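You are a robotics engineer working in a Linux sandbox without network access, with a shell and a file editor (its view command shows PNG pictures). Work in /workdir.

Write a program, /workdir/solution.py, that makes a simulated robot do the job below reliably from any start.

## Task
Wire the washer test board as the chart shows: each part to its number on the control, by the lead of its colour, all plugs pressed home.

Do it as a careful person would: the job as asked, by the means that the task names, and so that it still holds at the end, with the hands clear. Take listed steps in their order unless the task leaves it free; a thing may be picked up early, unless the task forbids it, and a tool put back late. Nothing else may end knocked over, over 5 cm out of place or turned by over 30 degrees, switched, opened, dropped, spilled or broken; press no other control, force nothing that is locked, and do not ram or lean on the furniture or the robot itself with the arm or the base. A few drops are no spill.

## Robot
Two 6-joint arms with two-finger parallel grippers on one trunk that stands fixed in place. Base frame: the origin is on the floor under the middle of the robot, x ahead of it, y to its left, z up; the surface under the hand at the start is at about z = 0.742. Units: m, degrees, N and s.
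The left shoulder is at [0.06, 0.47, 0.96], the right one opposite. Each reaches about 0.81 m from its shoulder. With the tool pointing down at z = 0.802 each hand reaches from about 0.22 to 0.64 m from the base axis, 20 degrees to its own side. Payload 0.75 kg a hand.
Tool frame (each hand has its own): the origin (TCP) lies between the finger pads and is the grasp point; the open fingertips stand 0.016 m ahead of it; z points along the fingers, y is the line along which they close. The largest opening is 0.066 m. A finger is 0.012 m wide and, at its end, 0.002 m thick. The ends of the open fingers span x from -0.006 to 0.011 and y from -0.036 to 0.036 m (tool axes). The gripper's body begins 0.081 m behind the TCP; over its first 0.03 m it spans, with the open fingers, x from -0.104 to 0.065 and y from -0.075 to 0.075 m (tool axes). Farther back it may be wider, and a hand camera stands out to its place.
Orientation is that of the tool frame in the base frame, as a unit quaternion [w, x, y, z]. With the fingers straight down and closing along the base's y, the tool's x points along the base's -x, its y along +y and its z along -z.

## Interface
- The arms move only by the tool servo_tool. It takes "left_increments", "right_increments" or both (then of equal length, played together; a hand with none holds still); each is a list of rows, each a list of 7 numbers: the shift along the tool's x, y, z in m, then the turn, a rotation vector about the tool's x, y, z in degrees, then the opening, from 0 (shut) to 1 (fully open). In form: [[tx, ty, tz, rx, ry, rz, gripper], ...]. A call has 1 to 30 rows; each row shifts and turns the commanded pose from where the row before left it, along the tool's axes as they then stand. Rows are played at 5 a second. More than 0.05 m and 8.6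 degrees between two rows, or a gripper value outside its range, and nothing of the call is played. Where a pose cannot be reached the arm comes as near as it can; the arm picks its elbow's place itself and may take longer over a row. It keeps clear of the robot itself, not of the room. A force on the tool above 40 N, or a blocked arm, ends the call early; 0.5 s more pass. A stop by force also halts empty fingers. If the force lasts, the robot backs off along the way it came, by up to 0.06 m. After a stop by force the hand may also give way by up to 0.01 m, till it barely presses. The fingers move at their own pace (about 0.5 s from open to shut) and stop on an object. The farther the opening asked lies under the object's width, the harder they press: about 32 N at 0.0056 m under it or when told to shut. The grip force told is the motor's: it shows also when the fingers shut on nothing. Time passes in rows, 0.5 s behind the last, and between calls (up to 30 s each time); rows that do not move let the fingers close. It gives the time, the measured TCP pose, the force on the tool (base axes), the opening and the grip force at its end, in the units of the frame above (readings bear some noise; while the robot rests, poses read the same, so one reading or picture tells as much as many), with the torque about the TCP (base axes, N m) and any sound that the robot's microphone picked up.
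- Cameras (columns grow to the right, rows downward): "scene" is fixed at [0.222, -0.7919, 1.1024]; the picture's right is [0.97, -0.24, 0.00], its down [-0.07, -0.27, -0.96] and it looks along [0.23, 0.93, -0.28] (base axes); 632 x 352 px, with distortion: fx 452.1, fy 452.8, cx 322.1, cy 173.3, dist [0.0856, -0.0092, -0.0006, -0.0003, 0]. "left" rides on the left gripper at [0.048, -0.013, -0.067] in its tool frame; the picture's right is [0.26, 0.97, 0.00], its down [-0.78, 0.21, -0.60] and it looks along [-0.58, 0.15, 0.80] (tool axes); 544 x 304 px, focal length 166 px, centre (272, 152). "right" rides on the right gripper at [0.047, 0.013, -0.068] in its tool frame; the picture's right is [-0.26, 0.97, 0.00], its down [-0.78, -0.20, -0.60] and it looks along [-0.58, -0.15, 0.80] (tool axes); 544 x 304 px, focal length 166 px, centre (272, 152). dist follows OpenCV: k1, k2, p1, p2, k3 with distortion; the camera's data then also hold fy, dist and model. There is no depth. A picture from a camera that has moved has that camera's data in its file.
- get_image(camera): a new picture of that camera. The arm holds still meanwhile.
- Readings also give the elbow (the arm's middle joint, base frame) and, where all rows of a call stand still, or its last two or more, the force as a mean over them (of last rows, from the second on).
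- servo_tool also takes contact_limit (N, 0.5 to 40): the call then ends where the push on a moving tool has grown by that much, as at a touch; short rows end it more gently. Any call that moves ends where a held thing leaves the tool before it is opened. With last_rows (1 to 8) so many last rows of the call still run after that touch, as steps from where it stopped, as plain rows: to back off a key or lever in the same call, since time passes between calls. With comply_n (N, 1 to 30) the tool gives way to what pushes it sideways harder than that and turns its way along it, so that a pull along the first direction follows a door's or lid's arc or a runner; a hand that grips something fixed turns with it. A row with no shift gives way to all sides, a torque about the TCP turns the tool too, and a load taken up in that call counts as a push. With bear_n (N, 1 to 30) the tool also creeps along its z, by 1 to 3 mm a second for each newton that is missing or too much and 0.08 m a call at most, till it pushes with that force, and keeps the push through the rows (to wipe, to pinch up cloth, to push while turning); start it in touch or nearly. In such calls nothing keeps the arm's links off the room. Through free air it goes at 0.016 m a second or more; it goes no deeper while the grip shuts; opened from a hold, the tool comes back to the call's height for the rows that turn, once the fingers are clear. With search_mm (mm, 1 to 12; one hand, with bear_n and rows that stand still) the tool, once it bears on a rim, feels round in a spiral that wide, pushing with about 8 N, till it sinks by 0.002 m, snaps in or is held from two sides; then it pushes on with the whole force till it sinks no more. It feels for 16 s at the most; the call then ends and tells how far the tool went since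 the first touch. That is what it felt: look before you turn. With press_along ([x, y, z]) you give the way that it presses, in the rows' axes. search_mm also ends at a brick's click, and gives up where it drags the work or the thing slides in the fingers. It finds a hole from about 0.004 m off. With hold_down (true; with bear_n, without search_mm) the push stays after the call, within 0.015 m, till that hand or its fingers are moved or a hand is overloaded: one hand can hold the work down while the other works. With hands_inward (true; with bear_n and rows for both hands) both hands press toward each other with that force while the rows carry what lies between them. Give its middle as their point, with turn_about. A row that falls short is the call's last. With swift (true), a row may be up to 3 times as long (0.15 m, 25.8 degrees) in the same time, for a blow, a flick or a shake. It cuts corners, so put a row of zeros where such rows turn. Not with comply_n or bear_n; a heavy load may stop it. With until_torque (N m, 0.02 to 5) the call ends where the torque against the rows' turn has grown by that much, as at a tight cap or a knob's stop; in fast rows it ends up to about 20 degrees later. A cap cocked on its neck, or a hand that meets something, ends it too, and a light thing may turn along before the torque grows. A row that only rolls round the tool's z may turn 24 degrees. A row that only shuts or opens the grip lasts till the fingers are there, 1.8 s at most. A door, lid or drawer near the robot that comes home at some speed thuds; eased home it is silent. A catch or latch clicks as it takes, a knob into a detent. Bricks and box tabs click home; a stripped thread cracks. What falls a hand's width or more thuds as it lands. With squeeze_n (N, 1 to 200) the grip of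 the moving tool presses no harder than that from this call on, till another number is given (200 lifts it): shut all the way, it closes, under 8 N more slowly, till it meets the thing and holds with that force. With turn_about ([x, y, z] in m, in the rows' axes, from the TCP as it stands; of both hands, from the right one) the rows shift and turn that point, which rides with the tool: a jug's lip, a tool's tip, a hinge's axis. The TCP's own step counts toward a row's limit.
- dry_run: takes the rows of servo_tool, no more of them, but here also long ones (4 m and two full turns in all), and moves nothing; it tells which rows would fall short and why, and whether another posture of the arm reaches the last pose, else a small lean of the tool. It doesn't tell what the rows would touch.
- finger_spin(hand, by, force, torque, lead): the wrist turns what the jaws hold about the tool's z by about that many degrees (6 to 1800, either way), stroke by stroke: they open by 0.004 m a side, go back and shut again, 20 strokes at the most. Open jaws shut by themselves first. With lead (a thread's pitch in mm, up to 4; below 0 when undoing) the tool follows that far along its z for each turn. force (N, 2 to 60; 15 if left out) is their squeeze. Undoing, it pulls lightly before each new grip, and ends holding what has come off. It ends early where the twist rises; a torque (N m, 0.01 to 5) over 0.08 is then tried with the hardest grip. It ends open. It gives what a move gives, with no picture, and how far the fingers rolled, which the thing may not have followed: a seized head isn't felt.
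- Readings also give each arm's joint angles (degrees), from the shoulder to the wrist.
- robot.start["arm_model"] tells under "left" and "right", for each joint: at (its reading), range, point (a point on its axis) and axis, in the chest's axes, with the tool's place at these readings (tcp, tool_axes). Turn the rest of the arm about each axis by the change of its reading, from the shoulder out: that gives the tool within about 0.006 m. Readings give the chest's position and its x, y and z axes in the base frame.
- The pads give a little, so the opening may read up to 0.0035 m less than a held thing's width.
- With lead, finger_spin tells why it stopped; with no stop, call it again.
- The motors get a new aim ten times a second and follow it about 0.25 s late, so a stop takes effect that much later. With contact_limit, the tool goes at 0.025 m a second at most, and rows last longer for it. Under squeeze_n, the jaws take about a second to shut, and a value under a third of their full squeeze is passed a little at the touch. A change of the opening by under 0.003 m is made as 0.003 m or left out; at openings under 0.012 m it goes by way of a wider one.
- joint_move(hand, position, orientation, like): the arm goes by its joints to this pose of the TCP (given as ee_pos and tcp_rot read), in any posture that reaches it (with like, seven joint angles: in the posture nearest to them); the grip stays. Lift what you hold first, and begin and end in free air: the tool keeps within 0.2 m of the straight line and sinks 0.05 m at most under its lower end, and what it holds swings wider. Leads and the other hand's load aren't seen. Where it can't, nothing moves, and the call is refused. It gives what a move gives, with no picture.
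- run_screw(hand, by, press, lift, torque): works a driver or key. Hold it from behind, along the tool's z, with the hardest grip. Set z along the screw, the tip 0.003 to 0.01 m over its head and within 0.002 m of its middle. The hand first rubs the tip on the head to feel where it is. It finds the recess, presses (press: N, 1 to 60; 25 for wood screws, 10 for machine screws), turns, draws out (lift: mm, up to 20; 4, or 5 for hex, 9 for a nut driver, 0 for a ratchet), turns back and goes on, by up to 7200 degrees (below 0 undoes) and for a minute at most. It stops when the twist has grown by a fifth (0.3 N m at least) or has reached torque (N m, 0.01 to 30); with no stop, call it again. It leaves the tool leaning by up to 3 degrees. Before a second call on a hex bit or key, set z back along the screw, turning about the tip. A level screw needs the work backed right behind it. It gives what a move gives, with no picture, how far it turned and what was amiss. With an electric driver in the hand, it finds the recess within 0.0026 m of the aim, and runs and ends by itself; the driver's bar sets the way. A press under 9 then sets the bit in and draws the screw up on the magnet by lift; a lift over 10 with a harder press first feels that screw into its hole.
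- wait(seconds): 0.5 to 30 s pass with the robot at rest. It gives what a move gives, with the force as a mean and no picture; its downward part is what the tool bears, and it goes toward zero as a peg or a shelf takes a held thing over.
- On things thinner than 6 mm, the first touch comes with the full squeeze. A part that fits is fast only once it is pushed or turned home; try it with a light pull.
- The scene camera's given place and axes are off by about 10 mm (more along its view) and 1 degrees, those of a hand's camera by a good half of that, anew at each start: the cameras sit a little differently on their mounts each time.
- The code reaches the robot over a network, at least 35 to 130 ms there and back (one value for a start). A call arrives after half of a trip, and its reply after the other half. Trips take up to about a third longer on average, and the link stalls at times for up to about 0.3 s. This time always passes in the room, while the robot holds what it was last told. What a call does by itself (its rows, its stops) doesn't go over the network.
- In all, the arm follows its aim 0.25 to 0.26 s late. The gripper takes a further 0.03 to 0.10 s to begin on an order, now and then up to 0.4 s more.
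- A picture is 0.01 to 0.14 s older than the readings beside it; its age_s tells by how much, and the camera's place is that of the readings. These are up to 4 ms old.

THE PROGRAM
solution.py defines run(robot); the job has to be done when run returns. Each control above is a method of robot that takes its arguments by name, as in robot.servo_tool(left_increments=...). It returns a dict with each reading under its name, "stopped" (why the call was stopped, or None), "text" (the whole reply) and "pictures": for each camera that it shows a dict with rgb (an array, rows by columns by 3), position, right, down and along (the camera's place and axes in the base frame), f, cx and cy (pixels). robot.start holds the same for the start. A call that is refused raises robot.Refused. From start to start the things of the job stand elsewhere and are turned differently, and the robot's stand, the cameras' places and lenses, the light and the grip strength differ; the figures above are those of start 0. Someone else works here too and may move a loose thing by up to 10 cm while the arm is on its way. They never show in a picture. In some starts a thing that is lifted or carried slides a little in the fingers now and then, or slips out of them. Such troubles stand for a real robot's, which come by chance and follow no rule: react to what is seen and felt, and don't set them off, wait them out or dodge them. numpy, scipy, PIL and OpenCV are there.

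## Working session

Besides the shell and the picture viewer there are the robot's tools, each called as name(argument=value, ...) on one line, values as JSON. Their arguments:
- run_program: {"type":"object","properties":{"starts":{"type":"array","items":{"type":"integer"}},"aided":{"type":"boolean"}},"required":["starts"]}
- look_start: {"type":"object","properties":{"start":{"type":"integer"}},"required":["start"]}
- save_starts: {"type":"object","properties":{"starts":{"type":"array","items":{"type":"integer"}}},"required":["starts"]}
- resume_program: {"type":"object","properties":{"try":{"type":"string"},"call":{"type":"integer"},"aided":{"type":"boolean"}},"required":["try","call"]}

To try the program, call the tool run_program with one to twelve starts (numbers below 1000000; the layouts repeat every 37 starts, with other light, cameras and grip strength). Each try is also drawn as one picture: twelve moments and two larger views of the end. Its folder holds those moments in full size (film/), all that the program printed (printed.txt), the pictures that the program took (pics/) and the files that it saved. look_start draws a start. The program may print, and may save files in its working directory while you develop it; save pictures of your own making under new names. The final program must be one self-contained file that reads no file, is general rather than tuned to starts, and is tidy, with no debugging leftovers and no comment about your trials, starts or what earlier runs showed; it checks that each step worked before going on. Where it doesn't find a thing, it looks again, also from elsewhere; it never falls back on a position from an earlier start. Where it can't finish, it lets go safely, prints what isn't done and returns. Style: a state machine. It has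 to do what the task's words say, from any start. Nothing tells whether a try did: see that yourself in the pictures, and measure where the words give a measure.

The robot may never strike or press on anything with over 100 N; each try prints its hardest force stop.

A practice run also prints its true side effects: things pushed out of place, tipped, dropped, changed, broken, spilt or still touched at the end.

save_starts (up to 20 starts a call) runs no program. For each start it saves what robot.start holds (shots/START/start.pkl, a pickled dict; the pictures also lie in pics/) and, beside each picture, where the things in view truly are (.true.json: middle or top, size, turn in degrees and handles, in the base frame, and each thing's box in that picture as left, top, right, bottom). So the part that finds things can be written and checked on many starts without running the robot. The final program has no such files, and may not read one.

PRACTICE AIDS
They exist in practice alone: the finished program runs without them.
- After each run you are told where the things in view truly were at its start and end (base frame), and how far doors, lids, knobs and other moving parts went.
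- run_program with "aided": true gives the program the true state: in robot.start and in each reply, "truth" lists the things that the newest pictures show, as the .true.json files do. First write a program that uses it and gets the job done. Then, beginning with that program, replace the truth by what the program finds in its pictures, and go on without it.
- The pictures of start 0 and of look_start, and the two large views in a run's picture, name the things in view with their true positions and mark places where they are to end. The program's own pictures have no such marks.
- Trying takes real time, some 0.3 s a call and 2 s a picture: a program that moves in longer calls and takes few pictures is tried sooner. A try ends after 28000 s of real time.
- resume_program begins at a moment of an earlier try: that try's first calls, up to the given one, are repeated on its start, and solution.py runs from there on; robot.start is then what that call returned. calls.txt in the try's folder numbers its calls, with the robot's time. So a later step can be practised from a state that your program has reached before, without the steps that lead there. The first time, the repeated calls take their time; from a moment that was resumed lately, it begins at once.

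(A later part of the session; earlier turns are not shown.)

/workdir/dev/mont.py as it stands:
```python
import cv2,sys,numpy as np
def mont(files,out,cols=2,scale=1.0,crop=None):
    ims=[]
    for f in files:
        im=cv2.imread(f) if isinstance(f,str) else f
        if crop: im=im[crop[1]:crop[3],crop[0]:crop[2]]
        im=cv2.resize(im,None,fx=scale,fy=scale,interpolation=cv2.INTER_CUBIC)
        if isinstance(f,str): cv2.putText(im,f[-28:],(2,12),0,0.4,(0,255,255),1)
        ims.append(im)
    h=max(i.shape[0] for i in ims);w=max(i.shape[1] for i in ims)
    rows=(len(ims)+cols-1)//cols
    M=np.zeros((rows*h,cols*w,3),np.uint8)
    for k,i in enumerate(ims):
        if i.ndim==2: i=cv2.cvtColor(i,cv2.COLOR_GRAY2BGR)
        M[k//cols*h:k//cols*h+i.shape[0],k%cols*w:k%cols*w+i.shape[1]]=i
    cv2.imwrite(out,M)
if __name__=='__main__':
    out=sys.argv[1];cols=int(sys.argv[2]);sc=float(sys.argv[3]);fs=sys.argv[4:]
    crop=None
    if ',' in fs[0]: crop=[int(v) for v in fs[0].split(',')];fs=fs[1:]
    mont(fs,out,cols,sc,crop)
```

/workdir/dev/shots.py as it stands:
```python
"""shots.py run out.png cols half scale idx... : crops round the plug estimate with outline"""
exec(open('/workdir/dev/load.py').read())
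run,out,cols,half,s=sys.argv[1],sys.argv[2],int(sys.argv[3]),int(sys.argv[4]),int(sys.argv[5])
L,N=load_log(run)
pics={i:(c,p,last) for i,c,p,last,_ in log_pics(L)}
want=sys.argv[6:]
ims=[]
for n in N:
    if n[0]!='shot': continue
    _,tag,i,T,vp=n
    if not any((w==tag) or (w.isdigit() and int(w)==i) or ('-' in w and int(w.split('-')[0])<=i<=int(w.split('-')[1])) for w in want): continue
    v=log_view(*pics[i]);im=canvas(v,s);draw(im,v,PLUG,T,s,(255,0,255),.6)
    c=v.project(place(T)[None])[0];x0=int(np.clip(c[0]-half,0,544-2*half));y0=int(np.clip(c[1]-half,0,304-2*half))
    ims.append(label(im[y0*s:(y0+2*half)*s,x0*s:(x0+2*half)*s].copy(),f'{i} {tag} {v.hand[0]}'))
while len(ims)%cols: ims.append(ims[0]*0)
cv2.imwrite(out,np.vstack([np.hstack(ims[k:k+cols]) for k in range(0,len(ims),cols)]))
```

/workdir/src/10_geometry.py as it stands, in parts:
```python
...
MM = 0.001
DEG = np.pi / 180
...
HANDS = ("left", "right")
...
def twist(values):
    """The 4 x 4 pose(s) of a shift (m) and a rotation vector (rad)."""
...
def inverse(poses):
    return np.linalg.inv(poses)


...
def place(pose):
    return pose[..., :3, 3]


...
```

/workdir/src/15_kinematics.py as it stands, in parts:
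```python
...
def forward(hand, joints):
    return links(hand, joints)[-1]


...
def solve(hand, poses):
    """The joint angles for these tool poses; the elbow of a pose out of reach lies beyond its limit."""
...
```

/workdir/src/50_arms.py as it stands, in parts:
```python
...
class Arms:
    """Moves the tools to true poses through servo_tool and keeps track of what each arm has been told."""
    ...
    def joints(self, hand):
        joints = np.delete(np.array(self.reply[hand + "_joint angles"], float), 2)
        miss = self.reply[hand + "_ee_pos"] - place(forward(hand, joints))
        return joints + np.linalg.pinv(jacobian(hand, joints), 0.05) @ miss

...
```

run_program(starts=[0,1,3,4,19,35], aided=true)

```text
start 0: the program ran to its end; ended at 1096 s after 696 calls; force stops 5, the hardest at 40 N; side effects: green lead b is still touched; green lead is still touched; picture: runs/020_start0/film.png
truly, at the start (base frame, m): yellow lead middle [0.561, 0.438, 0.744]; yellow plug middle [0.516, 0.343, 0.748], turned 168.0 degrees; yellow plug middle [0.563, 0.333, 0.748], turned 168.0 degrees; red lead middle [0.433, -0.283, 0.744]; red plug middle [0.358, -0.209, 0.748], turned 32.0 degrees; red plug middle [0.398, -0.184, 0.748], turned 32.0 degrees; blue lead middle [0.28, 0.435, 0.744]; blue plug middle [0.279, 0.329, 0.748], turned -167.0 degrees; blue plug middle [0.326, 0.34, 0.748], turned -167.0 degrees; green lead middle [0.638, -0.256, 0.744]; green plug middle [0.548, -0.2, 0.748], turned 45.0 degrees; green plug middle [0.582, -0.166, 0.748], turned 45.0 degrees; black lead middle [0.385, 0.461, 0.744]; black plug middle [0.363, 0.357, 0.748], turned -179.0 degrees; black plug middle [0.411, 0.358, 0.748], turned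 -179.0 degrees
truly, at the end (base frame, m): yellow plug middle [0.516, 0.343, 0.748], turned 168.0 degrees; red lead middle [0.433, -0.283, 0.744]; red plug middle [0.358, -0.209, 0.748], turned 32.0 degrees; red plug middle [0.398, -0.184, 0.748], turned 32.0 degrees; blue lead middle [0.28, 0.435, 0.744]; blue plug middle [0.279, 0.329, 0.748], turned -167.0 degrees; blue plug middle [0.326, 0.34, 0.748], turned -167.0 degrees; green lead middle [0.481, -0.03, 0.82]; green plug middle [0.4, -0.001, 0.8], turned -85.0 degrees; green plug middle [0.534, -0.019, 0.801], turned -84.0 degrees; black lead middle [0.385, 0.461, 0.744]; black plug middle [0.363, 0.357, 0.748], turned -179.0 degrees; black plug middle [0.411, 0.358, 0.748], turned -179.0 degrees; wiring chart middle [0.737, 0.121, 0.874], turned -78.0 degrees
In hand_over: the other hand got no hold of the plug
In hand_over: the other hand got no hold of the plug
In hand_over: the other hand got no hold of the plug
In meet: stopped in row 3 (right hand): the force on the tool passed its limit at 40 N (the readings are from after the stop); the commanded pose is now the measured one
In meet: stopped in row 5 (right hand): the held thing left the tool; the commanded pose is now the measured one
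In pick: stopped in row 4 (right hand): the force on the tool passed its limit at 40 N (the readings are from after the stop); the commanded pose is now the measured one
In hand_over: the other hand got no hold of the plug
In hand_over: the other hand got no hold of the plug
In hand_over: the other hand got no hold of the plug
In hand_over: the other hand got no hold of the plug
In insert: stopped in row 8 (right hand): the force on the tool passed its limit at 40 N (the readings are from after the stop); the commanded pose is now the measured one
In meet: stopped in row 4 (right hand): the force on the tool passed its limit at 40 N (the readings are from after the stop); the commanded pose is now the measured one
real 1651 s, cpu 47 s, pics 177

start 1: the program ran to its end; ended at 1690 s after 1044 calls; force stops 0; side effects: none; picture: runs/020_start1/film.png
truly, at the start (base frame, m): yellow lead middle [0.626, 0.43, 0.736]; yellow plug middle [0.578, 0.335, 0.739], turned 166.0 degrees; yellow plug middle [0.625, 0.324, 0.739], turned 166.0 degrees; red lead middle [0.43, -0.321, 0.736]; red plug middle [0.426, -0.216, 0.739], turned -11.0 degrees; red plug middle [0.473, -0.225, 0.739], turned -11.0 degrees; blue lead middle [0.4, 0.426, 0.736]; blue plug middle [0.356, 0.33, 0.739], turned 169.0 degrees; blue plug middle [0.403, 0.32, 0.739], turned 169.0 degrees; green lead middle [0.56, -0.347, 0.736]; green plug middle [0.549, -0.241, 0.739], turned -7.0 degrees; green plug middle [0.597, -0.248, 0.739], turned -7.0 degrees; black lead middle [0.487, 0.439, 0.736]; black plug middle [0.471, 0.334, 0.739], turned -176.0 degrees; black plug middle [0.519, 0.338, 0.739], turned -176.0 degrees
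truly, at the end (base frame, m): yellow lead middle [0.54, 0.146, 0.8]; yellow plug middle [0.451, 0.185, 0.791], turned 95.0 degrees; yellow plug middle [0.593, 0.107, 0.791], turned 97.0 degrees; red lead middle [0.548, 0.087, 0.824]; red plug middle [0.458, 0.114, 0.791], turned -83.0 degrees; red plug middle [0.588, 0.159, 0.791], turned 94.0 degrees; blue lead middle [0.525, -0.027, 0.837]; blue plug middle [0.604, 0.005, 0.791], turned -85.0 degrees; blue plug middle [0.465, 0.042, 0.79], turned 96.0 degrees; green lead middle [0.543, -0.09, 0.816]; green plug middle [0.472, -0.029, 0.791], turned 96.0 degrees; green plug middle [0.609, -0.048, 0.791], turned -84.0 degrees; black lead middle [0.546, -0.095, 0.804]; black plug middle [0.508, -0.163, 0.743], turned 52.0 degrees; black plug middle [0.479, -0.101, 0.791], turned -85.0 degrees
In hand_over: the other hand got no hold of the plug
In hand_over: the other hand got no hold of the plug
In hand_over: the plug has slipped out
In pick: stopped in row 6 (left hand): the held thing left the tool; the commanded pose is now the measured one
Not done: the black lead is not plugged into control 3.
real 2464 s, cpu 63 s, pics 287

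start 3: the program ran to its end; ended at 830 s after 538 calls; force stops 1, the hardest at 42 N; side effects: none; picture: runs/020_start3/film.png
truly, at the start (base frame, m): yellow lead middle [0.576, 0.401, 0.734]; yellow plug middle [0.573, 0.295, 0.737], turned -168.0 degrees; yellow plug middle [0.62, 0.305, 0.737], turned -168.0 degrees; red lead middle [0.383, -0.333, 0.734]; red plug middle [0.369, -0.228, 0.737], turned -5.0 degrees; red plug middle [0.417, -0.233, 0.737], turned -5.0 degrees; blue lead middle [0.346, 0.418, 0.735]; blue plug middle [0.315, 0.323, 0.737], turned 179.0 degrees; blue plug middle [0.347, 0.309, 0.737], turned 170.0 degrees; green lead middle [0.474, -0.34, 0.734]; green plug middle [0.485, -0.234, 0.737], turned -19.0 degrees; green plug middle [0.53, -0.25, 0.737], turned -19.0 degrees; black lead middle [0.391, 0.416, 0.734]; black plug middle [0.422, 0.308, 0.737], turned -158.0 degrees; black plug middle [0.456, 0.342, 0.737], turned -156.0 degrees; wiring chart middle [0.744, 0.088, 0.864], turned -92.0 degrees
truly, at the end (base frame, m): yellow lead middle [0.496, 0.169, 0.815]; yellow plug middle [0.399, 0.188, 0.789], turned 88.0 degrees; yellow plug middle [0.53, 0.093, 0.789], turned 88.0 degrees; red lead middle [0.47, 0.081, 0.815]; red plug middle [0.397, 0.116, 0.789], turned -91.0 degrees; red plug middle [0.531, 0.144, 0.789], turned -92.0 degrees; blue lead middle [0.464, 0.049, 0.8]; blue plug middle [0.394, 0.044, 0.789], turned 88.0 degrees; blue plug middle [0.527, -0.011, 0.789], turned -92.0 degrees; green lead middle [0.496, -0.015, 0.808]; green plug middle [0.525, -0.063, 0.789], turned 90.0 degrees; green plug middle [0.392, -0.028, 0.789], turned 89.0 degrees; black lead middle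 [0.409, -0.063, 0.782]; black plug middle [0.39, -0.1, 0.789], turned -92.0 degrees; black plug middle [0.431, -0.182, 0.741], turned -94.0 degrees
In pick: stopped in row 1 (right hand): the force on the tool passed its limit at 42 N (the readings are from after the stop); the commanded pose is now the measured one
Not done: the black lead is not plugged into control 3.
real 1151 s, cpu 36 s, pics 164

start 4: the program ran to its end; ended at 703 s after 472 calls; force stops 1, the hardest at 42 N; side effects: none; picture: runs/020_start4/film.png
truly, at the start (base frame, m): yellow lead middle [0.526, 0.2, 0.747]; yellow plug middle [0.532, 0.094, 0.75], turned -164.0 degrees; yellow plug middle [0.578, 0.108, 0.75], turned -164.0 degrees; red lead middle [0.237, -0.426, 0.747]; red plug middle [0.233, -0.32, 0.75], turned -11.0 degrees; blue lead middle [0.259, 0.28, 0.747]; blue plug middle [0.188, 0.201, 0.75], turned 151.0 degrees; blue plug middle [0.23, 0.178, 0.75], turned 151.0 degrees; green lead middle [0.46, -0.46, 0.747]; green plug middle [0.405, -0.369, 0.75], turned 18.0 degrees; green plug middle [0.451, -0.355, 0.75], turned 18.0 degrees; black lead middle [0.361, 0.279, 0.747]; black plug middle [0.305, 0.189, 0.75], turned 161.0 degrees; black plug middle [0.351, 0.173, 0.75], turned 161.0 degrees; wiring chart middle [0.698, -0.151, 0.877], turned -97.0 degrees
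truly, at the end (base frame, m): yellow lead middle [0.406, 0.061, 0.816]; yellow plug middle [0.306, 0.069, 0.802], turned 92.0 degrees; yellow plug middle [0.441, -0.02, 0.802], turned 90.0 degrees; red lead middle [0.382, -0.029, 0.83]; red plug middle [0.441, 0.032, 0.802], turned -89.0 degrees; red plug middle [0.307, -0.003, 0.802], turned -89.0 degrees; blue lead middle [0.394, -0.099, 0.861]; blue plug middle [0.308, -0.074, 0.802], turned 91.0 degrees; blue plug middle [0.443, -0.124, 0.802], turned -89.0 degrees; green lead middle [0.414, -0.134, 0.822]; green plug middle [0.444, -0.176, 0.802], turned 90.0 degrees; green plug middle [0.309, -0.146, 0.803], turned 91.0 degrees; black lead middle [0.397, -0.161, 0.837]; black plug middle [0.442, -0.072, 0.802], turned -90.0 degrees; black plug middle [0.311, -0.218, 0.802], turned -90.0 degrees
real 1010 s, cpu 34 s, pics 152

start 19: the program ran to its end; ended at 826 s after 568 calls; force stops 1, the hardest at 40 N; side effects: none; picture: runs/020_start19/film.png
truly, at the start (base frame, m): yellow lead middle [0.549, 0.442, 0.746]; yellow plug middle [0.508, 0.345, 0.749], turned 170.0 degrees; yellow plug middle [0.555, 0.337, 0.749], turned 170.0 degrees; red lead middle [0.304, -0.287, 0.746]; red plug middle [0.292, -0.182, 0.749], turned -7.0 degrees; red plug middle [0.34, -0.188, 0.749], turned -7.0 degrees; blue lead middle [0.27, 0.446, 0.762]; blue plug middle [0.282, 0.344, 0.752], turned 163.0 degrees; blue plug middle [0.312, 0.353, 0.753], turned 116.0 degrees; green lead middle [0.575, -0.292, 0.746]; green plug middle [0.503, -0.215, 0.749], turned 30.0 degrees; green plug middle [0.544, -0.191, 0.749], turned 30.0 degrees; black lead middle [0.375, 0.421, 0.746];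 black plug middle [0.418, 0.322, 0.749], turned -149.0 degrees; black plug middle [0.454, 0.353, 0.749], turned -143.0 degrees; wiring chart middle [0.727, 0.172, 0.875], turned -106.0 degrees
truly, at the end (base frame, m): yellow lead middle [0.449, 0.161, 0.806]; yellow plug middle [0.365, 0.211, 0.8], turned 88.0 degrees; yellow plug middle [0.497, 0.117, 0.8], turned 89.0 degrees; red lead middle [0.42, 0.17, 0.828]; red plug middle [0.498, 0.168, 0.8], turned -91.0 degrees; red plug middle [0.363, 0.139, 0.8], turned -92.0 degrees; blue lead middle [0.452, 0.016, 0.844]; blue plug middle [0.361, 0.067, 0.801], turned 89.0 degrees; blue plug middle [0.494, 0.013, 0.8], turned -91.0 degrees; green lead middle [0.454, -0.021, 0.825]; green plug middle [0.36, -0.004, 0.8], turned 90.0 degrees; green plug middle [0.493, -0.04, 0.801], turned 89.0 degrees; black lead middle [0.434, 0.005, 0.823]; black plug middle [0.496, 0.064, 0.8], turned -91.0 degrees; black plug middle [0.358, -0.076, 0.8], turned -91.0 degrees
In pick: stopped in row 4 (left hand): the held thing left the tool; the commanded pose is now the measured one
In hand_over: stopped in row 1 (left hand): the arm was blocked; the commanded pose is now the measured one
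real 1170 s, cpu 38 s, pics 174

start 35: the program ran to its end; ended at 842 s after 560 calls; force stops 0; side effects: none; picture: runs/020_start35/film.png
truly, at the start (base frame, m): yellow lead middle [0.618, 0.386, 0.738]; yellow plug middle [0.572, 0.29, 0.741], turned 168.0 degrees; yellow plug middle [0.619, 0.28, 0.741], turned 168.0 degrees; red lead middle [0.442, -0.328, 0.738]; red plug middle [0.416, -0.226, 0.741], turned 1.0 degrees; red plug middle [0.464, -0.225, 0.741], turned 1.0 degrees; blue lead middle [0.412, 0.378, 0.739]; blue plug middle [0.353, 0.296, 0.741], turned 159.0 degrees; blue plug middle [0.37, 0.281, 0.741], turned 146.0 degrees; green lead middle [0.557, -0.35, 0.738]; green plug middle [0.546, -0.245, 0.741], turned -7.0 degrees; green plug middle [0.594, -0.251, 0.741], turned -7.0 degrees; black lead middle [0.463, 0.363, 0.739]; black plug middle [0.439, 0.259, 0.741], turned 180.0 degrees; black plug middle [0.484, 0.259, 0.741], turned -180.0 degrees
truly, at the end (base frame, m): yellow lead middle [0.535, 0.131, 0.826]; yellow plug middle [0.441, 0.145, 0.793], turned 91.0 degrees; yellow plug middle [0.577, 0.058, 0.793], turned 92.0 degrees; red lead middle [0.524, 0.051, 0.838]; red plug middle [0.576, 0.11, 0.793], turned -88.0 degrees; red plug middle [0.443, 0.073, 0.793], turned -88.0 degrees; blue lead middle [0.521, -0.033, 0.803]; blue plug middle [0.445, 0.002, 0.793], turned 91.0 degrees; blue plug middle [0.581, -0.046, 0.793], turned 91.0 degrees; green lead middle [0.546, -0.081, 0.817]; green plug middle [0.447, -0.07, 0.793], turned 93.0 degrees; green plug middle [0.583, -0.099, 0.793], turned 93.0 degrees; black lead middle [0.446, -0.107, 0.839]; black plug middle [0.449, -0.143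, 0.793], turned -88.0 degrees; black plug middle [0.458, -0.192, 0.752], turned -172.0 degrees
Not done: the black lead is not plugged into control 3.
real 1083 s, cpu 43 s, pics 192
```

```bash
cd /workdir && cp -r src dev/src_020 && cat > dev/stats.py <<'EOF'
"""stats.py runglob: per-socket summary"""
import sys,glob,re
for d in sorted(sum((glob.glob('/workdir/runs/'+g) for g in sys.argv[1:]),[])):
    try: T=open(d+'/trace.txt').read().splitlines()
    except: continue
    o=''
    for l in T:
        w=l.split()
        if len(w)<3: continue
        k=w[2]
        if k=='=====': o+=' |'+w[0]+w[3][:3]+('P' if '(0,' in l else 'C')+':'
        elif k=='seen': o+='s' if '|' in o else ''
        elif k=='pick': o+='p'
        elif k=='shut': g=float(w[4]);o+='W' if 14<g<18.5 else 'N' if 8<g<=14 else '(%.0f)'%g
        elif k=='meet': o+='m'
        elif k=='hover': o+='h'
        elif k=='pressed': o+=('S' if 'search' in l else '' if float(w[3])<20 else 'P')+('!' if 'True' in l else '')
        elif k=='MISHAP': o+='#'
        elif k=='no': o+='X'
    print(d[14:],o)
EOF
python3 dev/stats.py '020_*'; grep -v "survey\|board" runs/020_start0/trace.txt | sed -n 8,75p | cut -c1-175
```

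```text
020_start0  |45greP:sppWmWhSPhSPhShS! |122greC:ssssppWm(21)(21)WWhSPhPhPhSm(0)(0)(0)#m(0)(0)(0)#m(0)(0)(0)#X |299greC:sppWmNWhSPhSPhPhPmNWhPhSPhShSPm#m# |460greC:sssssssss |501greC:sssppW#m(0)(0)(0)#m(0)(0)(0)#m(0)(0)(0)#m(0)(0)(0)#X |611greC:sppNmNWhShShSPhSP#m#
020_start1  |45greP:sppWmWWhSPhS! |101greC:sppNmWWhSPhShShSm(21)WWhShShShPm(0)(0)(0)#m(6)(0)(0)#X |299greC:sppNmNWhS! |352yelP:sppWmWWhSPhP! |410yelC:sppNmNWhSPhSPhShSPm(19)NWhSPhShPhSPmN# |599yelC:spp |607yelC:ssppNmNWhSP! |662redP:sppWmWhShShS! |729redC:sppWm(0)WWhS! |791blaP:sppW# |807blaP:sppWmWhShS! |860blaC:ssspp(0) |882blaC:ssssp |900blaC:sssspp |920blaC:ssspp(5) |942blaC:sp |948blaC:sp |954bluC:sppWmWhS! |1001bluP:sppWmWhS!
020_start19  |45greP:sppWmWWhS! |91greC:sppNmNWhShS! |158yelP:sppWmWWhP! |202yelC:sppNmNWhS! |250redP:sppWmWhS! |289redC:sp |295redC:ssppWmWWhPhS! |355blaP:sppW# |371blaP:sppWmWhS! |407blaC:sssp |421blaC:sppWm#mWhP! |471bluC:sppNmNWhS! |517bluP:spp(0) |531bluP:sppWmWhS!
020_start3  |45greP:sppWmWWhShS! |99greC:sppWmWWhS! |147yelP:sppWmWWhS! |192yelC:sppNmNWhS! |238redP:sppWmWhS! |275redC:sppNmNWhS! |325blaP:sppWmWhP! |368blaC:sp |374blaC:sppNX |391blaC:sp |397blaC:spp# |418blaC:sp |424blaC:sp |430bluC:sppWmWhShS! |483bluP:spp(0) |498bluP:sppWmWhS!
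020_start35  |45greP:sppWmWWhS! |91greC:sppNmNWhS! |137yelP:sppWmWWhS! |183yelC:sppNmNWhS! |226redP:sppWmWhS! |266redC:sppWmWWhS! |309blaP:sssssp |331blaP:spp |339blaP:sppWmWhS! |377blaC:sssssp |400blaC:ssp |410blaC:sp |416blaC:sp |422blaC:sssp |436blaC:sssspp |458bluC:sppWmWhS! |496bluP:sppNmNWhShS!
020_start4  |45greP:sppWmWWhS! |93greC:sppWmWWhS! |137yelP:sppWmWWhS! |180yelC:sppWmWhS! |216redP:sppWmWhS! |251redC:sppWmWWhS! |299blaP:sppWmWhP! |336blaC:ssssppWmNWhS! |390bluC:sppWmWhS! |428bluP:sppWmWWhS!
45 t58 ===== green (0, -72) left
49 t72 seen green [130 -285 -40 83] [167 -255 -40 80] [168 -255 -40 80] [129 -286 -35 81] [127 -294 6.1 36]
51 t75 pick right 0.835 0.272 [130 -286 -38] [57 2.4 -2.7] [-150 -0.0 100]
53 t76 pick right 0.825 0.209 [130 -286 -34] [57 4.9 0.8] [-0.0 -112 0.0]
58 t91 shut right 16.9 [-5.6 -0.2 17.5] 113
60 t93 held right 0.656 72.7 [-4.2 22] 112 moved [1.4 4.9] -0.535
60 t93 meet 2.22 [-41 -139 482] [-0.5 0.6 0.6] 0.0626 [28 5.7 89 106 74 42] [44 28 61 110 61 40]
64 t103 held left right 0.668 135 [-3.3 22] 112 moved [0.9 -0.6] -0.169
70 t109 shut left 16.9 [6.0 0.4 14.4] 29.9
74 t111 held left right 0.69 135 [5.9 14.4] 29.9 moved [-0.2 -0.0] -0.0875
79 t129 held left 0.604 66.1 [6.3 14.1] 28.9 moved [0.4 -0.3] -0.931
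84 t132 hover [-0.9 0.7 -5.1 -0.2 -0.1 -0.4] [63 47 67 -31 59 82]
85 t134 pressed 8 False [-1.4 -1.9 0.0 0.1 -0.5 -0.0] [-5.9 8.3 6.9]
86 t142 STOP stopped in row 4 (left hand): it sank and bears again, or is held from two sides; the commanded pose is now the measured one
86 t142 pressed 25 search_mm False [-2.9 -0.7 5.2 1.0 -2.5 0.1] [-1.9 3.3 1.5]
87 t144 pressed 30 False [-3.6 -1.1 6.0 1.1 -3.2 -0.1] [-12.4 18.0 23]
88 t144 STOP stopped in row 1 (left hand): the force on the tool changed by as much as was asked; the commanded pose now lies on the row's line, as far along as the tool got
91 t146 held left 0.568 64.1 [5.9 13.2] 35.8 moved [-0.3 -0.9] 6.92
95 t150 hover [-0.2 -0.0 -3.7 0.0 -0.1 0.0] [65 46 70 -40 57 90]
96 t151 pressed 8 False [0.5 -1.1 -0.2 0.3 -0.2 -0.0] [-3.4 3.8 9.0]
97 t162 STOP stopped in row 4 (left hand): it sank and bears again, or is held from two sides; the commanded pose is now the measured one
97 t162 pressed 25 search_mm False [-6.8 -0.3 6.5 1.7 -1.8 0.4] [-2.3 2.8 1.0]
98 t163 pressed 30 False [-8.1 -0.7 7.3 1.8 -2.8 0.1] [-13.5 18.3 23]
99 t164 STOP stopped in row 1 (left hand): the force on the tool changed by as much as was asked; the commanded pose now lies on the row's line, as far along as the tool got
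102 t166 held left 0.673 79.2 [6.3 8.7] 45.9 moved [0.4 -4.5] 10.1
107 t171 hover [0.8 -0.7 -2.4 0.1 0.3 -0.0] [68 48 73 -54 57 102]
108 t172 pressed 8 False [-0.5 -4.6 -3.7 1.4 -0.3 0.2] [-0.2 1.2 2.1]
109 t190 pressed 25 search_mm False [0.7 -6.1 1.4 2.8 -1.6 0.2] [-1.9 3.4 9.9]
110 t191 STOP stopped in row 1 (left hand): the force on the tool changed by as much as was asked; the commanded pose now lies on the row's line, as far along as the tool got
113 t192 held left 0.654 78 [5.1 7.5] 54.8 moved [-1.2 -1.2] 8.82
118 t196 hover [0.5 0.5 -3.9 0.2 -0.1 -0.1] [70 50 76 -65 59 112]
119 t198 pressed 8 False [-0.4 -0.3 1.4 0.2 -0.3 -0.3] [-5.5 6.9 6.5]
120 t204 STOP stopped in row 4 (left hand): it sank and bears again, or is held from two sides; the commanded pose is now the measured one
120 t204 pressed 25 search_mm True [-0.8 -0.2 8.3 1.9 -3.0 -0.3] [0.9 0.0 0.8]
122 t207 ===== green (134.7, -104) right
127 t214 seen green [36 -45 -40 31] [33 -59 -23 39] [22 -101 12.9 38] [27 -82 -3.6 38] [23 -98 10.4 23]
131 t218 seen green [30 -69 -7.9 22] [46 -103 14.4 32] [-2.5 -59 3.8 34] [-14.1 -41 -12.9 33] [30 -60 -19.9 28]
135 t220 seen green [10.9 -45 -5.6 41] [4.5 -59 6.4 46] [41 -41 -38 36] [24 -100 12.4 29] [41 -55 -27 29]
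140 t228 seen green [30 -69 -29 55] [29 -64 -13.0 58] [30 -59 3.2 57] [-1.7 -73 9.1 33] [-9.3 -82 -21 11.7]
143 t237 pick right 0.505 3.09 [28 -64 -15.6] [56 -3.2 11.6] [-0.0 -82 -0.0]
145 t239 pick right 0.433 2.82 [33 -65 -16.5] [57 -6.5 3.6] [4.3 -97 3.7]
158 t252 shut right 17.2 [2.8 -1.6 13.3] 97.2
160 t253 held right 0.367 47.4 [4.2 13.0] 87.1 moved [1.4 -0.4] -10.1
160 t253 meet 3.33 [77 -100 216] [0.7 0.2 0.6] 0.203 [35 31 66 42 58 99] [35 37 87 120 58 33] [28 45 76 107 78 45]
165 t267 held left right 0.47 102 [4.9 12.4] 78.9 moved [0.7 -0.6] -8.15
169 t276 shut left 21.3 [-3.4 1.3 19.0] 135
177 t288 shut left 20.9 [-4.6 -0.2 21] 135
184 t294 shut left 16.7 [-6.8 1.1 21] 135
189 t299 held left right 0.527 98.9 [-9.3 26] 135 moved [-2.4 4.6] -0.263
192 t302 shut right 16.9 [6.1 0.0 14.3] 35
196 t304 held left right 0.502 95.4 [7.9 15.5] 41 moved [1.8 1.3] 6.04
200 t316 held right 0.53 57.2 [6.6 15.9] 35.7 moved [-1.3 0.3] -5.3
203 t319 hover [0.4 0.2 -5.3 -0.0 -0.1 0.2] [51 55 52 -31 52 63]
204 t320 pressed 8 False [0.0 1.6 -0.1 0.2 -0.4 -0.2] [-3.1 -2.8 7.2]
205 t337 pressed 25 search_mm False [-3.1 4.5 8.2 -0.5 -1.7 -2.2] [3.3 4.5 8.5]
206 t339 pressed 30 False [-3.5 6.9 14.6 -0.9 -2.5 -2.1] [-6.5 -4.8 18.5]
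207 t340 STOP stopped in row 1 (right hand): the force on the tool changed by as much as was asked; the commanded pose now lies on the row's line, as far along as the tool got
210 t341 held right 0.381 41.8 [7.0 14.5] 37.2 moved [0.4 -1.4] 1.44
214 t345 hover [-0.1 0.5 -4.4 0.1 -0.3 -0.3] [51 55 54 -34 50 65]
215 t346 pressed 8 False [1.3 0.8 9.3 0.1 -0.0 0.1] [-3.1 -2.1 2.1]
216 t347 pressed 30 False [-2.5 4.1 14.0 -0.4 -1.3 -0.1] [-9.1 -8.2 14.1]
220 t350 held right 0.373 41.2 [7.4 14.7] 40.1 moved [0.4 0.2] 2.93
224 t353 hover [-0.3 0.3 -4.1 0.2 -0.0 0.1] [52 54 56 -38 48 69]
225 t355 pressed 8 False [0.4 2.1 7.2 0.2 0.0 -0.3] [-2.2 -3.8 1.5]
226 t356 pressed 30 False [-2.9 6.1 15.3 -0.2 -1.3 -0.6] [-7.7 -7.2 12.2]
227 t357 STOP stopped in row 1 (right hand): the force on the tool changed by as much as was asked; the commanded pose now lies on the row's line, as far along as the tool got
230 t359 held right 0.41 44.7 [6.6 15.2] 37.5 moved [-0.8 0.5] -2.62
235 t363 hover [0.6 -0.7 -2.0 0.4 0.2 -0.0] [51 55 54 -34 50 65]
```

```bash
cd /workdir && cat > dev/presses.py <<'EOF'
import sys,glob,re,numpy as np
np.set_printoptions(suppress=True,linewidth=200,precision=1)
vec=lambda l:[np.array(x.split(),float) for x in re.findall(r'\[([^\]]*)\]',l)]
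for d in sorted(sum((glob.glob('/workdir/runs/'+g) for g in sys.argv[1:]),[])):
    o='';print(d[14:],end='')
    for l in open(d+'/trace.txt'):
        w=l.split();k=w[2];t=float(w[1][1:])
        if k=='=====': name=w[3][:3]+('P' if '(0,' in l else 'C')+w[-1][0]
        if k=='held': held=w[-9] if 0 else l.split('moved')[0].split()[-1];share=l.split('[')[0].split()[-2]
        if k=='hover': print(f'\n{w[0]} {name} a{float(held):.0f} s{float(share):.2f}',vec(l)[0][:2],end='')
        if k=='pressed': print(' ',w[3]+('!' if 'True' in l else ''),vec(l)[0][:3],'%.0fs'%(t-t0) if 'search' in l else '',end='')
        if k in('pressed','hover'): t0=t
    print()
EOF
python3 dev/presses.py 020_start3 020_start4 020_start35 020_start1 | sed 's/  */ /g;s/\[ /[/g'
```

```text
020_start1
84 grePr a33 s0.65 [-0.7 0.1] 8 [-0.9 1.2 1.2] 25 [-6.1 0.7 8.1] 10s 30 [-7. 1.2 8.5] 
97 grePr a40 s0.69 [-0.5 -0.6] 8 [-0.3 0.5 1.8] 25! [-2.2 0.5 10.1] 5s
146 greCr a47 s0.68 [-0.4 0.3] 8 [-1.8 2.3 -3.8] 25 [-2.7 0.4 6.6] 12s 30 [-4.4 0.8 7.5] 
156 greCr a39 s0.47 [-0.9 0.4] 8 [-4.9 -5.2 0.4] 25 [-5.5 -5.6 0.8] 17s
170 greCr a36 s0.68 [0.5 0.2] 8 [-0.2 5.1 -2.7] 25 [-3.4 10.6 2. ] 18s
180 greCr a46 s0.68 [0.6 0.1] 8 [-1.9 1.2 -2.8] 25 [-10. -2.6 1.3] 17s
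217 greCr a47 s0.73 [0.7 -0.8] 8 [-6.1 -6. -1.6] 25 [-6.6 -4.3 1.2] 17s
228 greCr a50 s0.68 [-0. 0.6] 8 [-3.2 2.4 -2.6] 25 [-0.5 7.1 2. ] 17s
241 greCr a56 s0.74 [0.3 0.5] 8 [-0.7 2.1 -4.4] 25 [-12.9 0.4 14.6] 20s
250 greCr a49 s0.42 [0.5 -0. ] 8 [-0.1 0.2 9.6] 30 [-6.6 4. 12.8] 
348 greCr a47 s0.73 [-0.9 -0.2] 8 [0.2 0.9 1.1] 25! [-1.8 0.6 9.6] 5s
395 yelPl a26 s0.66 [-0.7 0.1] 8 [-1.5 -0.8 1.8] 25 [-2.5 -0.7 6.2] 17s 30 [-3.9 -1.2 9.3] 
405 yelPl a29 s0.69 [-0.2 0.2] 8 [-0.1 -0.7 3.6] 30! [-1.8 -1.2 11.8] 
463 yelCl a34 s0.69 [-0.2 0.7] 8 [-0.3 -1.7 0.6] 25 [-2.3 -0.7 5.2] 16s 30 [-3.4 -1.5 6.1] 
473 yelCl a35 s0.62 [-0.6 0.1] 8 [-0.2 -0.2 2.4] 25 [-3.1 -0.9 5.4] 11s 30 [-4.7 -1.1 6.5] 
487 yelCl a43 s0.66 [0.6 -0.4] 8 [-0.6 -1.6 0.7] 25 [-7.1 -0.9 8. ] 13s
496 yelCl a54 s0.68 [-0.6 -0.4] 8 [-0.4 -1.2 1.7] 25 [-4.1 -0.6 7.6] 11s 30 [-7.3 -1. 10.2] 
542 yelCl a28 s0.66 [-0.8 0.2] 8 [-2.6 -3.3 0.3] 25 [-4.3 -4.7 3.1] 18s 30 [-9.2 -4.6 6. ] 
557 yelCl a33 s0.48 [-1.2 0.7] 8 [-3.9 -2.9 -6.2] 25 [-10.9 -4.5 15.6] 16s
565 yelCl a33 s0.41 [0.4 0.2] 8 [0.4 -0.1 11.3] 30 [-3.2 -4.2 12.1] 
578 yelCl a31 s0.43 [0.4 -0.6] 8 [-1.4 -4.7 -6.6] 25 [-0.5 -4.4 11.5] 18s 30 [-1.9 -5. 12.4] 
656 yelCl a34 s0.71 [-0.5 -0.4] 8 [-0.3 -1.4 2. ] 25 [-0.8 -1. 6.3] 17s 30! [-0.8 -1.2 10.5] 
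703 redPl a31 s0.65 [0.1 0.5] 8 [-0.5 -2.7 -0.5] 25 [-1.8 -3.1 0.6] 17s
714 redPl a36 s0.70 [0.8 0.1] 8 [-2.5 -4.5 -3.5] 25 [-4.4 -5.8 1.4] 18s
725 redPl a50 s0.72 [1.1 0.3] 8 [0.3 -1.5 0.3] 25! [0.1 -1. 9.1] 7s
787 redCl a32 s0.63 [-0.8 0.6] 8 [-2.2 -2.6 0.4] 25! [-0.3 -0.4 10. ] 9s
844 blaPr a31 s0.65 [0.4 0.8] 8 [-3.2 4.6 -4.7] 25 [-3.9 5.3 1.3] 18s
856 blaPr a37 s0.72 [0. -1.2] 8 [-3.2 1.5 -2.9] 25! [-1.8 0.4 9.6] 9s
997 bluCr a60 s0.79 [-2. 1.8] 8 [-2.6 1.5 -10.4] 25! [-1.7 0.1 9.3] 12s
1039 bluPl a31 s0.67 [0.3 1.1] 8 [-0.3 -1.1 0.7] 25! [0.1 -0.9 8.2] 9s
020_start3
86 grePr a32 s0.64 [-0.8 0.3] 8 [-3.7 5. -5.1] 25 [-6.2 6.7 -0.1] 18s
95 grePr a35 s0.69 [0.6 0.5] 8 [-0.2 1.1 1.4] 25! [-0.5 0.5 9.3] 7s
143 greCr a33 s0.64 [0.6 0.4] 8 [0.6 1.4 0.6] 25! [-0.1 0.4 9.1] 7s
188 yelPl a23 s0.65 [-0.5 -0.5] 8 [-1.5 -2.1 0.2] 25! [-1.7 -0.7 8.4] 12s
234 yelCl a29 s0.61 [0.2 0.4] 8 [-0.8 -0.2 2.5] 25! [-1. 0.2 9.6] 10s
271 redPl a23 s0.66 [-0.5 0.4] 8 [-1.3 -0.9 2.4] 25! [-2.2 -1. 9.1] 4s
321 redCl a27 s0.56 [-0.5 -0.1] 8 [-0.7 -0.7 2.1] 25! [-1.3 -0.7 9.8] 4s
363 blaPr a31 s0.65 [-0.2 -0.8] 8 [0.2 0.5 3.7] 30! [-2.8 0.7 10.7] 
467 bluCr a42 s0.70 [-0.3 -0.8] 8 [-3. 2.3 -6.4] 25 [-7.5 4.3 1.3] 18s
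479 bluCr a50 s0.62 [0.4 1. ] 8 [0. 1. 1.7] 25! [-0.9 0.4 9.3] 7s
533 bluPl a30 s0.60 [0.5 0.4] 8 [-0.1 -1. 1.8] 25! [-0.5 -0.9 9.3] 7s
020_start35
87 grePr a30 s0.66 [0.1 0.4] 8 [-0.7 0.2 2. ] 25! [-1.1 0.5 9.3] 4s
133 greCr a34 s0.70 [-0.4 0.3] 8 [-2. 2.9 0. ] 25! [-1.9 -0.4 9.8] 14s
179 yelPl a26 s0.69 [0.3 -0.1] 8 [-0.9 -0.8 0.8] 25! [-1.3 -0. 8.7] 5s
222 yelCl a40 s0.73 [0.5 0.4] 8 [0.5 -0.2 1.5] 25! [-0.6 -0. 9.4] 4s
262 redPl a30 s0.70 [-0.5 -0. ] 8 [0.1 -1.3 0.5] 25! [-0.6 -0. 9.2] 7s
305 redCl a35 s0.59 [0.6 0.1] 8 [0.1 -0.8 0.7] 25! [-1.3 0.2 9.4] 6s
373 blaPr a30 s0.64 [0.1 -0.1] 8 [-0.1 0.1 2.5] 25! [-1.4 0.4 9.6] 6s
492 bluCr a44 s0.73 [0.1 -0.3] 8 [0.7 -0. 2.3] 25! [-0.3 -0. 9.2] 11s
544 bluPr a32 s0.64 [0.6 -0.3] 8 [-1.8 2.8 -3.4] 25 [-5.3 4.6 0.1] 18s
555 bluPr a37 s0.69 [-0.6 -0.8] 8 [-0.1 0.6 1.8] 25! [-0.2 0.6 8.5] 3s
020_start4
89 grePr a31 s0.58 [-0.2 0.4] 8 [-0.9 0.4 2.1] 25! [-0.4 0.3 8.6] 3s
133 greCr a25 s0.57 [-0.3 0.1] 8 [-0.3 0.2 2. ] 25! [-0.2 0.4 9.5] 3s
176 yelPl a29 s0.62 [0.5 -0.6] 8 [-0.3 -1.5 0.3] 25! [-0.2 -0.6 8.9] 5s
212 yelCr a31 s0.62 [0.2 0.6] 8 [-0.4 0.4 2.1] 25! [-0.6 0.3 9.6] 4s
247 redPl a33 s0.65 [0.5 0.3] 8 [0.9 -0.8 0.6] 25! [1.3 -0.5 8. ] 5s
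295 redCl a29 s0.66 [0.6 0.6] 8 [-1.8 -2.3 -0.2] 25! [0.1 -0.4 9.2] 8s
332 blaPr a31 s0.56 [-0.4 -0.2] 8 [-1. 0.2 3.7] 30! [-2.2 0.4 9.4] 
386 blaCr a24 s0.59 [-0.8 -0.8] 8 [-1.5 0.1 2.4] 25! [-1.4 0.1 9.7] 6s
424 bluCr a26 s0.48 [0.1 0.2] 8 [0.6 0.8 2. ] 25! [0.6 0.3 9.6] 8s
467 bluPr a31 s0.60 [-0.4 -0.1] 8 [-0.1 0.8 0.7] 25! [0.2 0.7 8.4] 4s
```

```bash
cd /workdir && python3 dev/shots.py runs/020_start0 view/a.png 4 53 3 143 145 160 164 165 195 196 200 203 214 79 84
```

```text
(no output)
```

View /workdir/view/a.png

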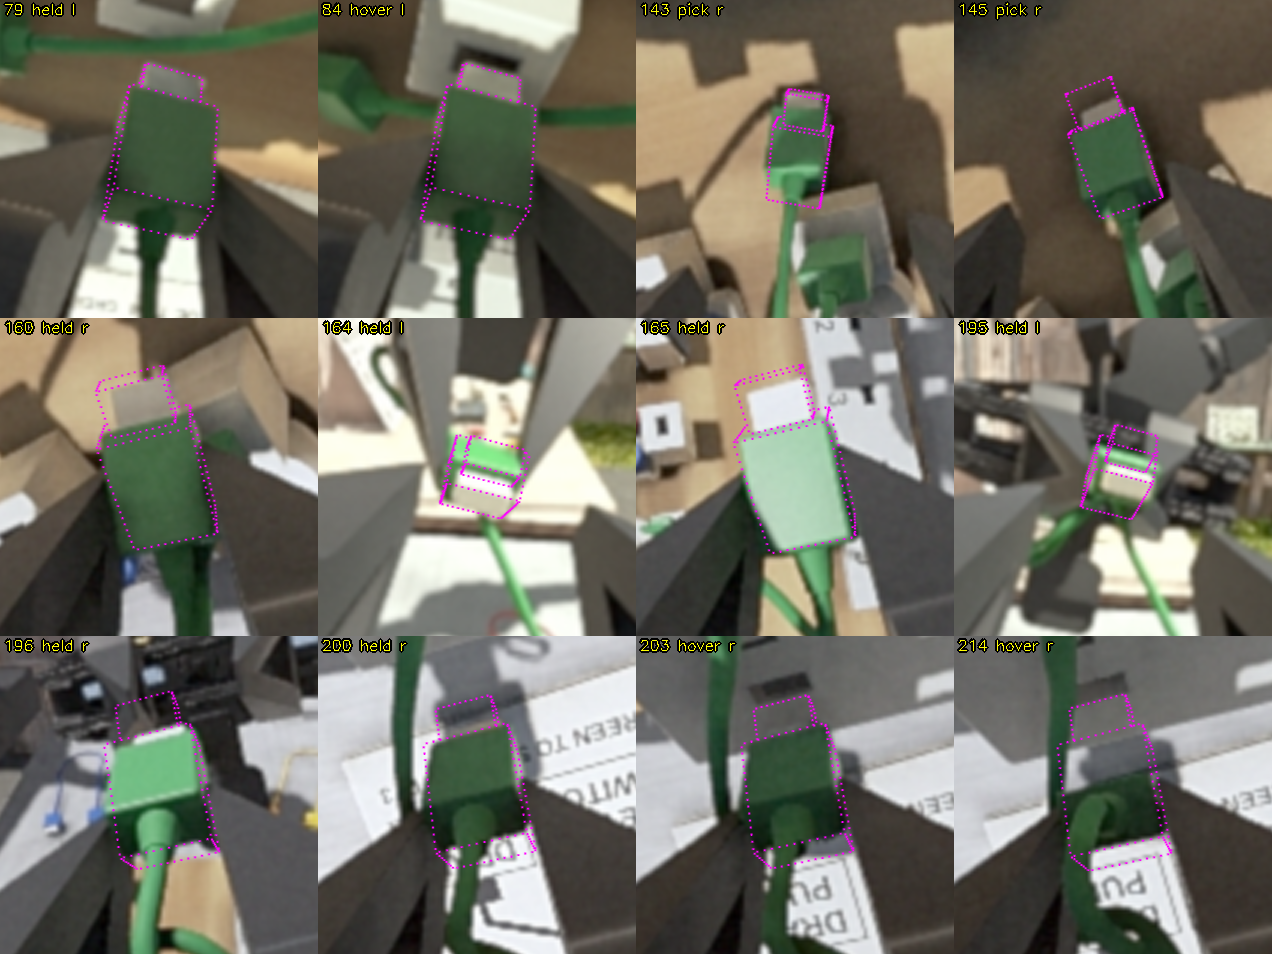

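```bash
cd /workdir && cat > dev/stiff.py <<'EOF'
exec(open('/workdir/dev/load.py').read())
def J6(h,q):
    T=forward(h,q+np.vstack([np.zeros(6),np.eye(6)*.01]))
    return np.c_[place(T[1:])-place(T[0]),Rotation.from_matrix(T[1:,:3,:3]@T[0,:3,:3].T).as_rotvec()].T/(.01*DEG)
for s in (0,1,3,4,19,35):
    L,N=pickle.load(open(f'/workdir/runs/020_start{s}/log.pkl','rb'))
    for h in HANDS:
        a=Arms.__new__(Arms);a.reply=L[0][2];C=forward(h,a.joints(h));E=[];Tq=[]
        for n,k,o in L[1:]:
            if n!='servo_tool': continue
            if 'bear_n' in k or o['stopped']: break
            for r in k.get(h+'_increments',[]): C=C@twist(np.r_[r[:3],np.array(r[3:6])*DEG])
            if h+'_increments' not in k: continue
            a.reply=o;q=a.joints(h);E.append(solve(h,C)-q);Tq.append(-J6(h,q).T@np.r_[o[h+'_contact_force'],o[h+'_ft_torque']])
        E=np.array(E);Tq=np.array(Tq)
        print(s,h[0],len(E),'K',np.array([np.polyfit(E[:,i]*DEG,Tq[:,i],1)[0] for i in range(6)]).round(0),'corr',np.array([np.corrcoef(E[:,i],Tq[:,i])[0,1] for i in range(6)]).round(2),'lo',np.percentile(E,15,0).round(2),'hi',np.percentile(E,85,0).round(2))
EOF
python3 dev/stiff.py
```

```text
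0 l 25 K [32. 39. 12.  1. 65.  0.] corr [0.23 0.47 0.17 0.08 0.38 0.05] lo [-0.37 -1.52 -0.35 -0.35 -0.55 -0.37] hi [0.21 0.09 1.   0.77 0.18 0.49]
0 r 25 K [45. 18. 47.  2. 88.  8.] corr [0.4  0.2  0.29 0.07 0.37 0.7 ] lo [-0.26 -1.14 -0.5  -0.81 -0.33 -0.12] hi [ 0.44  0.47  0.5  -0.02  0.16  0.59]
1 l 18 K [52. 23. 54.  3. 28.  8.] corr [0.22 0.25 0.37 0.11 0.17 0.85] lo [-0.23 -1.14 -0.21 -0.03 -0.4  -0.41] hi [0.1  0.01 0.83 0.82 0.26 0.24]
1 r 30 K [ -8.  -6.  75. -11. -82.   6.] corr [-0.08 -0.09  0.7  -0.33 -0.41  0.71] lo [-0.16 -1.33 -0.84 -1.04 -0.56 -0.23] hi [ 0.76  0.69  1.02 -0.31  0.37  0.9 ]
3 l 19 K [  3.  49. 112.   4.  39.   6.] corr [0.03 0.51 0.54 0.16 0.19 0.59] lo [-0.29 -1.56  0.01 -0.15 -0.21 -0.44] hi [ 0.48 -0.17  0.53  0.82  0.42  0.42]
3 r 31 K [32. 28. 67. -2.  2.  5.] corr [ 0.34  0.42  0.46 -0.07  0.01  0.67] lo [-0.37 -0.7  -0.71 -0.9  -0.46 -0.14] hi [ 0.47  0.56  0.39 -0.04  0.32  0.7 ]
4 l 20 K [ 82.  59.  60. -18.  79.   7.] corr [ 0.27  0.71  0.45 -0.54  0.32  0.72] lo [ 0.1  -1.35 -0.49 -0.85 -0.23 -0.5 ] hi [0.39 0.27 0.6  0.21 0.24 0.56]
4 r 33 K [ 12.  18. 117.  -1.  10.   6.] corr [ 0.13  0.2   0.76 -0.02  0.06  0.7 ] lo [-0.22 -0.22 -0.63 -0.58 -0.34 -0.38] hi [0.34 0.49 0.33 0.49 0.13 0.59]
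19 l 19 K [ 28.  60. 132.  -6.  24.   8.] corr [ 0.17  0.73  0.77 -0.16  0.09  0.82] lo [-0.23 -1.48 -0.48  0.07 -0.21 -0.27] hi [0.36 0.11 0.47 0.81 0.29 0.53]
19 r 32 K [ 41.  38. 155.  -0. -59.   9.] corr [ 0.44  0.42  0.72 -0.01 -0.2   0.81] lo [-0.22 -0.79 -0.88 -0.89 -0.3  -0.15] hi [ 0.62  0.68  0.1  -0.11  0.26  0.71]
35 l 18 K [11. 49. -5. -4. 34.  6.] corr [ 0.07  0.48 -0.03 -0.15  0.27  0.52] lo [-0.13 -1.06 -0.14 -0.45 -0.79 -0.31] hi [ 0.29 -0.06  0.84  0.5   0.34  0.41]
35 r 33 K [ 29.  16.  93.   4. -32.   5.] corr [ 0.23  0.25  0.72  0.11 -0.13  0.68] lo [-0.07 -0.89 -0.8  -0.83 -0.36 -0.13] hi [ 0.32  0.6   0.56 -0.16  0.19  0.66]
```

```bash
cd /workdir && cat >> dev/stiff.py <<'EOF'
EOF
python3 - <<'EOF'
s=open('/workdir/dev/stiff.py').read()
s=s[:s.index("for s in (0,1")]+'''
for s in (0,1,3,4,19,35):
    L,N=pickle.load(open(f'/workdir/runs/020_start{s}/log.pkl','rb'))
    for h in HANDS:
        a=Arms.__new__(Arms);a.reply=L[0][2];C=C0=forward(h,a.joints(h));Q=[];Cs=[];Tq=[]
        for n,k,o in L[1:]:
            if n!='servo_tool' or h+'_increments' not in k: continue
            if 'bear_n' in k or o['stopped']: break
            for r in k[h+'_increments']: C=C@twist(np.r_[r[:3],np.array(r[3:6])*DEG])
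            if len(k[h+'_increments'])==30: continue
            a.reply=o;q=a.joints(h);Q.append(q);Cs.append(inverse(C0)@C);Tq.append(-J6(h,q).T@np.r_[o[h+'_contact_force'],o[h+'_ft_torque']])
        Q,Cs,Tq=map(np.array,(Q,Cs,Tq))
        err=lambda x:solve(h,C0@twist(x[:6]*([MM]*3+[DEG]*3))@Cs)-Q
        f=least_squares(lambda x:(err(x)-Tq*x[6:12]).ravel(),np.r_[np.zeros(6),np.ones(6)],loss='soft_l1',f_scale=.2)
        E=err(f.x)
        print(s,h[0],'D',f.x[:6].round(1),'deg/Nm',f.x[6:].round(2),'res',f.fun.reshape(-1,6).std(0).round(2),'E',E.mean(0).round(2),E.std(0).round(2),'T',Tq.std(0).round(2))
'''
open('/workdir/dev/stiff.py','w').write(s)
EOF
python3 dev/stiff.py | sed 's/  */ /g'
```

```text
0 l D [-1.2 -2.1 -1.6 0. -0.3 0. ] deg/Nm [0.09 0.4 0.19 0.38 0.04 3.2 ] res [0.33 0.55 0.53 0.42 0.23 0.44] E [ 0.02 -0.33 -0.51 0.12 -0.08 0.18] [0.33 0.66 0.61 0.42 0.24 0.48] T [0.7 1.07 1.28 0.22 1.05 0.06]
0 r D [-2.8 1.5 -3.2 -0.7 -0.1 0.5] deg/Nm [0.73 0.16 0.25 1.09 0.04 1.74] res [0.45 0.68 0.57 0.35 0.33 0.33] E [ 0.81 -0.09 0.03 0.35 -0.08 0.13] [1.57 0.73 0.75 0.71 0.34 0.39] T [2.08 1.9 1.8 0.61 1.39 0.11]
1 l D [-10. -0.3 -2.4 -0.4 -0.2 0.1] deg/Nm [ 0.01 0.63 0.23 -0.01 0.13 3. ] res [0.38 0.85 1.27 0.47 0.51 0.68] E [-0.01 -0.14 -0.48 -0.12 0.18 0.02] [0.38 1.02 1.32 0.47 0.51 0.71] T [0.88 1.07 1.18 0.3 1.12 0.06]
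1 r D [-1.4 -0.6 -4.6 -0.7 0. 0.3] deg/Nm [-0.07 0.02 0.31 -0.92 -0.12 4.36] res [0.32 0.81 0.64 0.3 0.36 0.34] E [-0.07 -0.25 -0.15 0.05 -0.13 0.12] [0.32 0.81 0.94 0.31 0.41 0.49] T [0.59 0.92 1.81 0.21 1.44 0.07]
3 l D [-6.5 2.9 -1.4 -0.2 -0. -0.3] deg/Nm [0.04 0.47 0.39 0.06 0.05 6.63] res [0.58 0.65 0.91 0.46 0.55 0.49] E [-0.06 -0.16 -0.24 -0.06 0.03 -0.05] [0.58 0.77 1.01 0.46 0.55 0.61] T [0.59 1.05 1.33 0.24 1.05 0.06]
3 r D [-0.8 0.4 -4.1 -0.7 -0.2 0.1] deg/Nm [ 0.27 0.21 0.21 -0.18 -0.01 4.6 ] res [0.3 0.57 0.41 0.28 0.29 0.25] E [-0.07 -0.27 -0.16 0.02 -0.23 0.08] [0.33 0.61 0.51 0.29 0.29 0.34] T [0.6 0.7 1.49 0.21 1.14 0.05]
4 l D [-7.6 0. -1.3 0.5 -0.1 -0.7] deg/Nm [-0.17 0.36 0.3 -0.51 0. 3.5 ] res [0.54 0.72 0.99 0.34 0.45 0.34] E [-0.04 -0.18 -0.14 -0.04 -0.15 -0.02] [0.55 0.78 1.08 0.36 0.45 0.43] T [0.84 1.12 1.31 0.26 1.2 0.07]
4 r D [-0.5 -0.7 -2.8 -0.3 -0.4 0.2] deg/Nm [ 0.12 0.12 0.27 -0.28 0.02 4.95] res [0.23 0.43 0.26 0.34 0.23 0.28] E [-0.03 -0.22 -0.14 0.08 -0.16 0.14] [0.23 0.44 0.46 0.34 0.23 0.44] T [0.35 0.68 1.31 0.24 0.84 0.07]
19 l D [-4.4 2.8 -0.4 -0.4 -0.5 -0.4] deg/Nm [-0.13 0.5 0.16 -0.19 0.07 3.67] res [0.39 0.45 0.56 0.54 0.3 0.31] E [-0.04 -0.28 -0.08 -0.24 -0. -0.06] [0.4 0.62 0.63 0.54 0.3 0.38] T [0.75 1.01 1.21 0.26 1.02 0.07]
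19 r D [-0.2 -0.7 -3. -0.6 0.1 0.2] deg/Nm [ 0.2 0.31 0.17 -0.1 0.01 3.99] res [0.28 0.6 0.3 0.26 0.24 0.17] E [-0.03 -0.27 -0.05 0.05 -0.07 0.09] [0.31 0.65 0.42 0.26 0.23 0.34] T [0.62 0.99 1.76 0.23 1.31 0.07]
35 l D [-5. -0.1 -1.4 0.2 0. -0.2] deg/Nm [-0.04 0.23 0.27 0.05 -0.05 3.87] res [0.37 0.65 0.85 0.47 0.46 0.42] E [ 0. -0.07 -0.22 -0.15 -0.05 0.09] [0.37 0.68 0.92 0.47 0.47 0.45] T [0.66 0.83 1.34 0.24 1.12 0.05]
35 r D [-0.4 -0.2 -2. -0.5 0. 0.1] deg/Nm [ 0.16 0.17 0.3 0.43 -0.05 5.1 ] res [0.22 0.63 0.34 0.32 0.23 0.26] E [-0.01 -0.18 -0.11 0.03 -0.17 0.03] [0.23 0.65 0.55 0.32 0.23 0.36] T [0.5 0.76 1.41 0.2 1.11 0.05]
```

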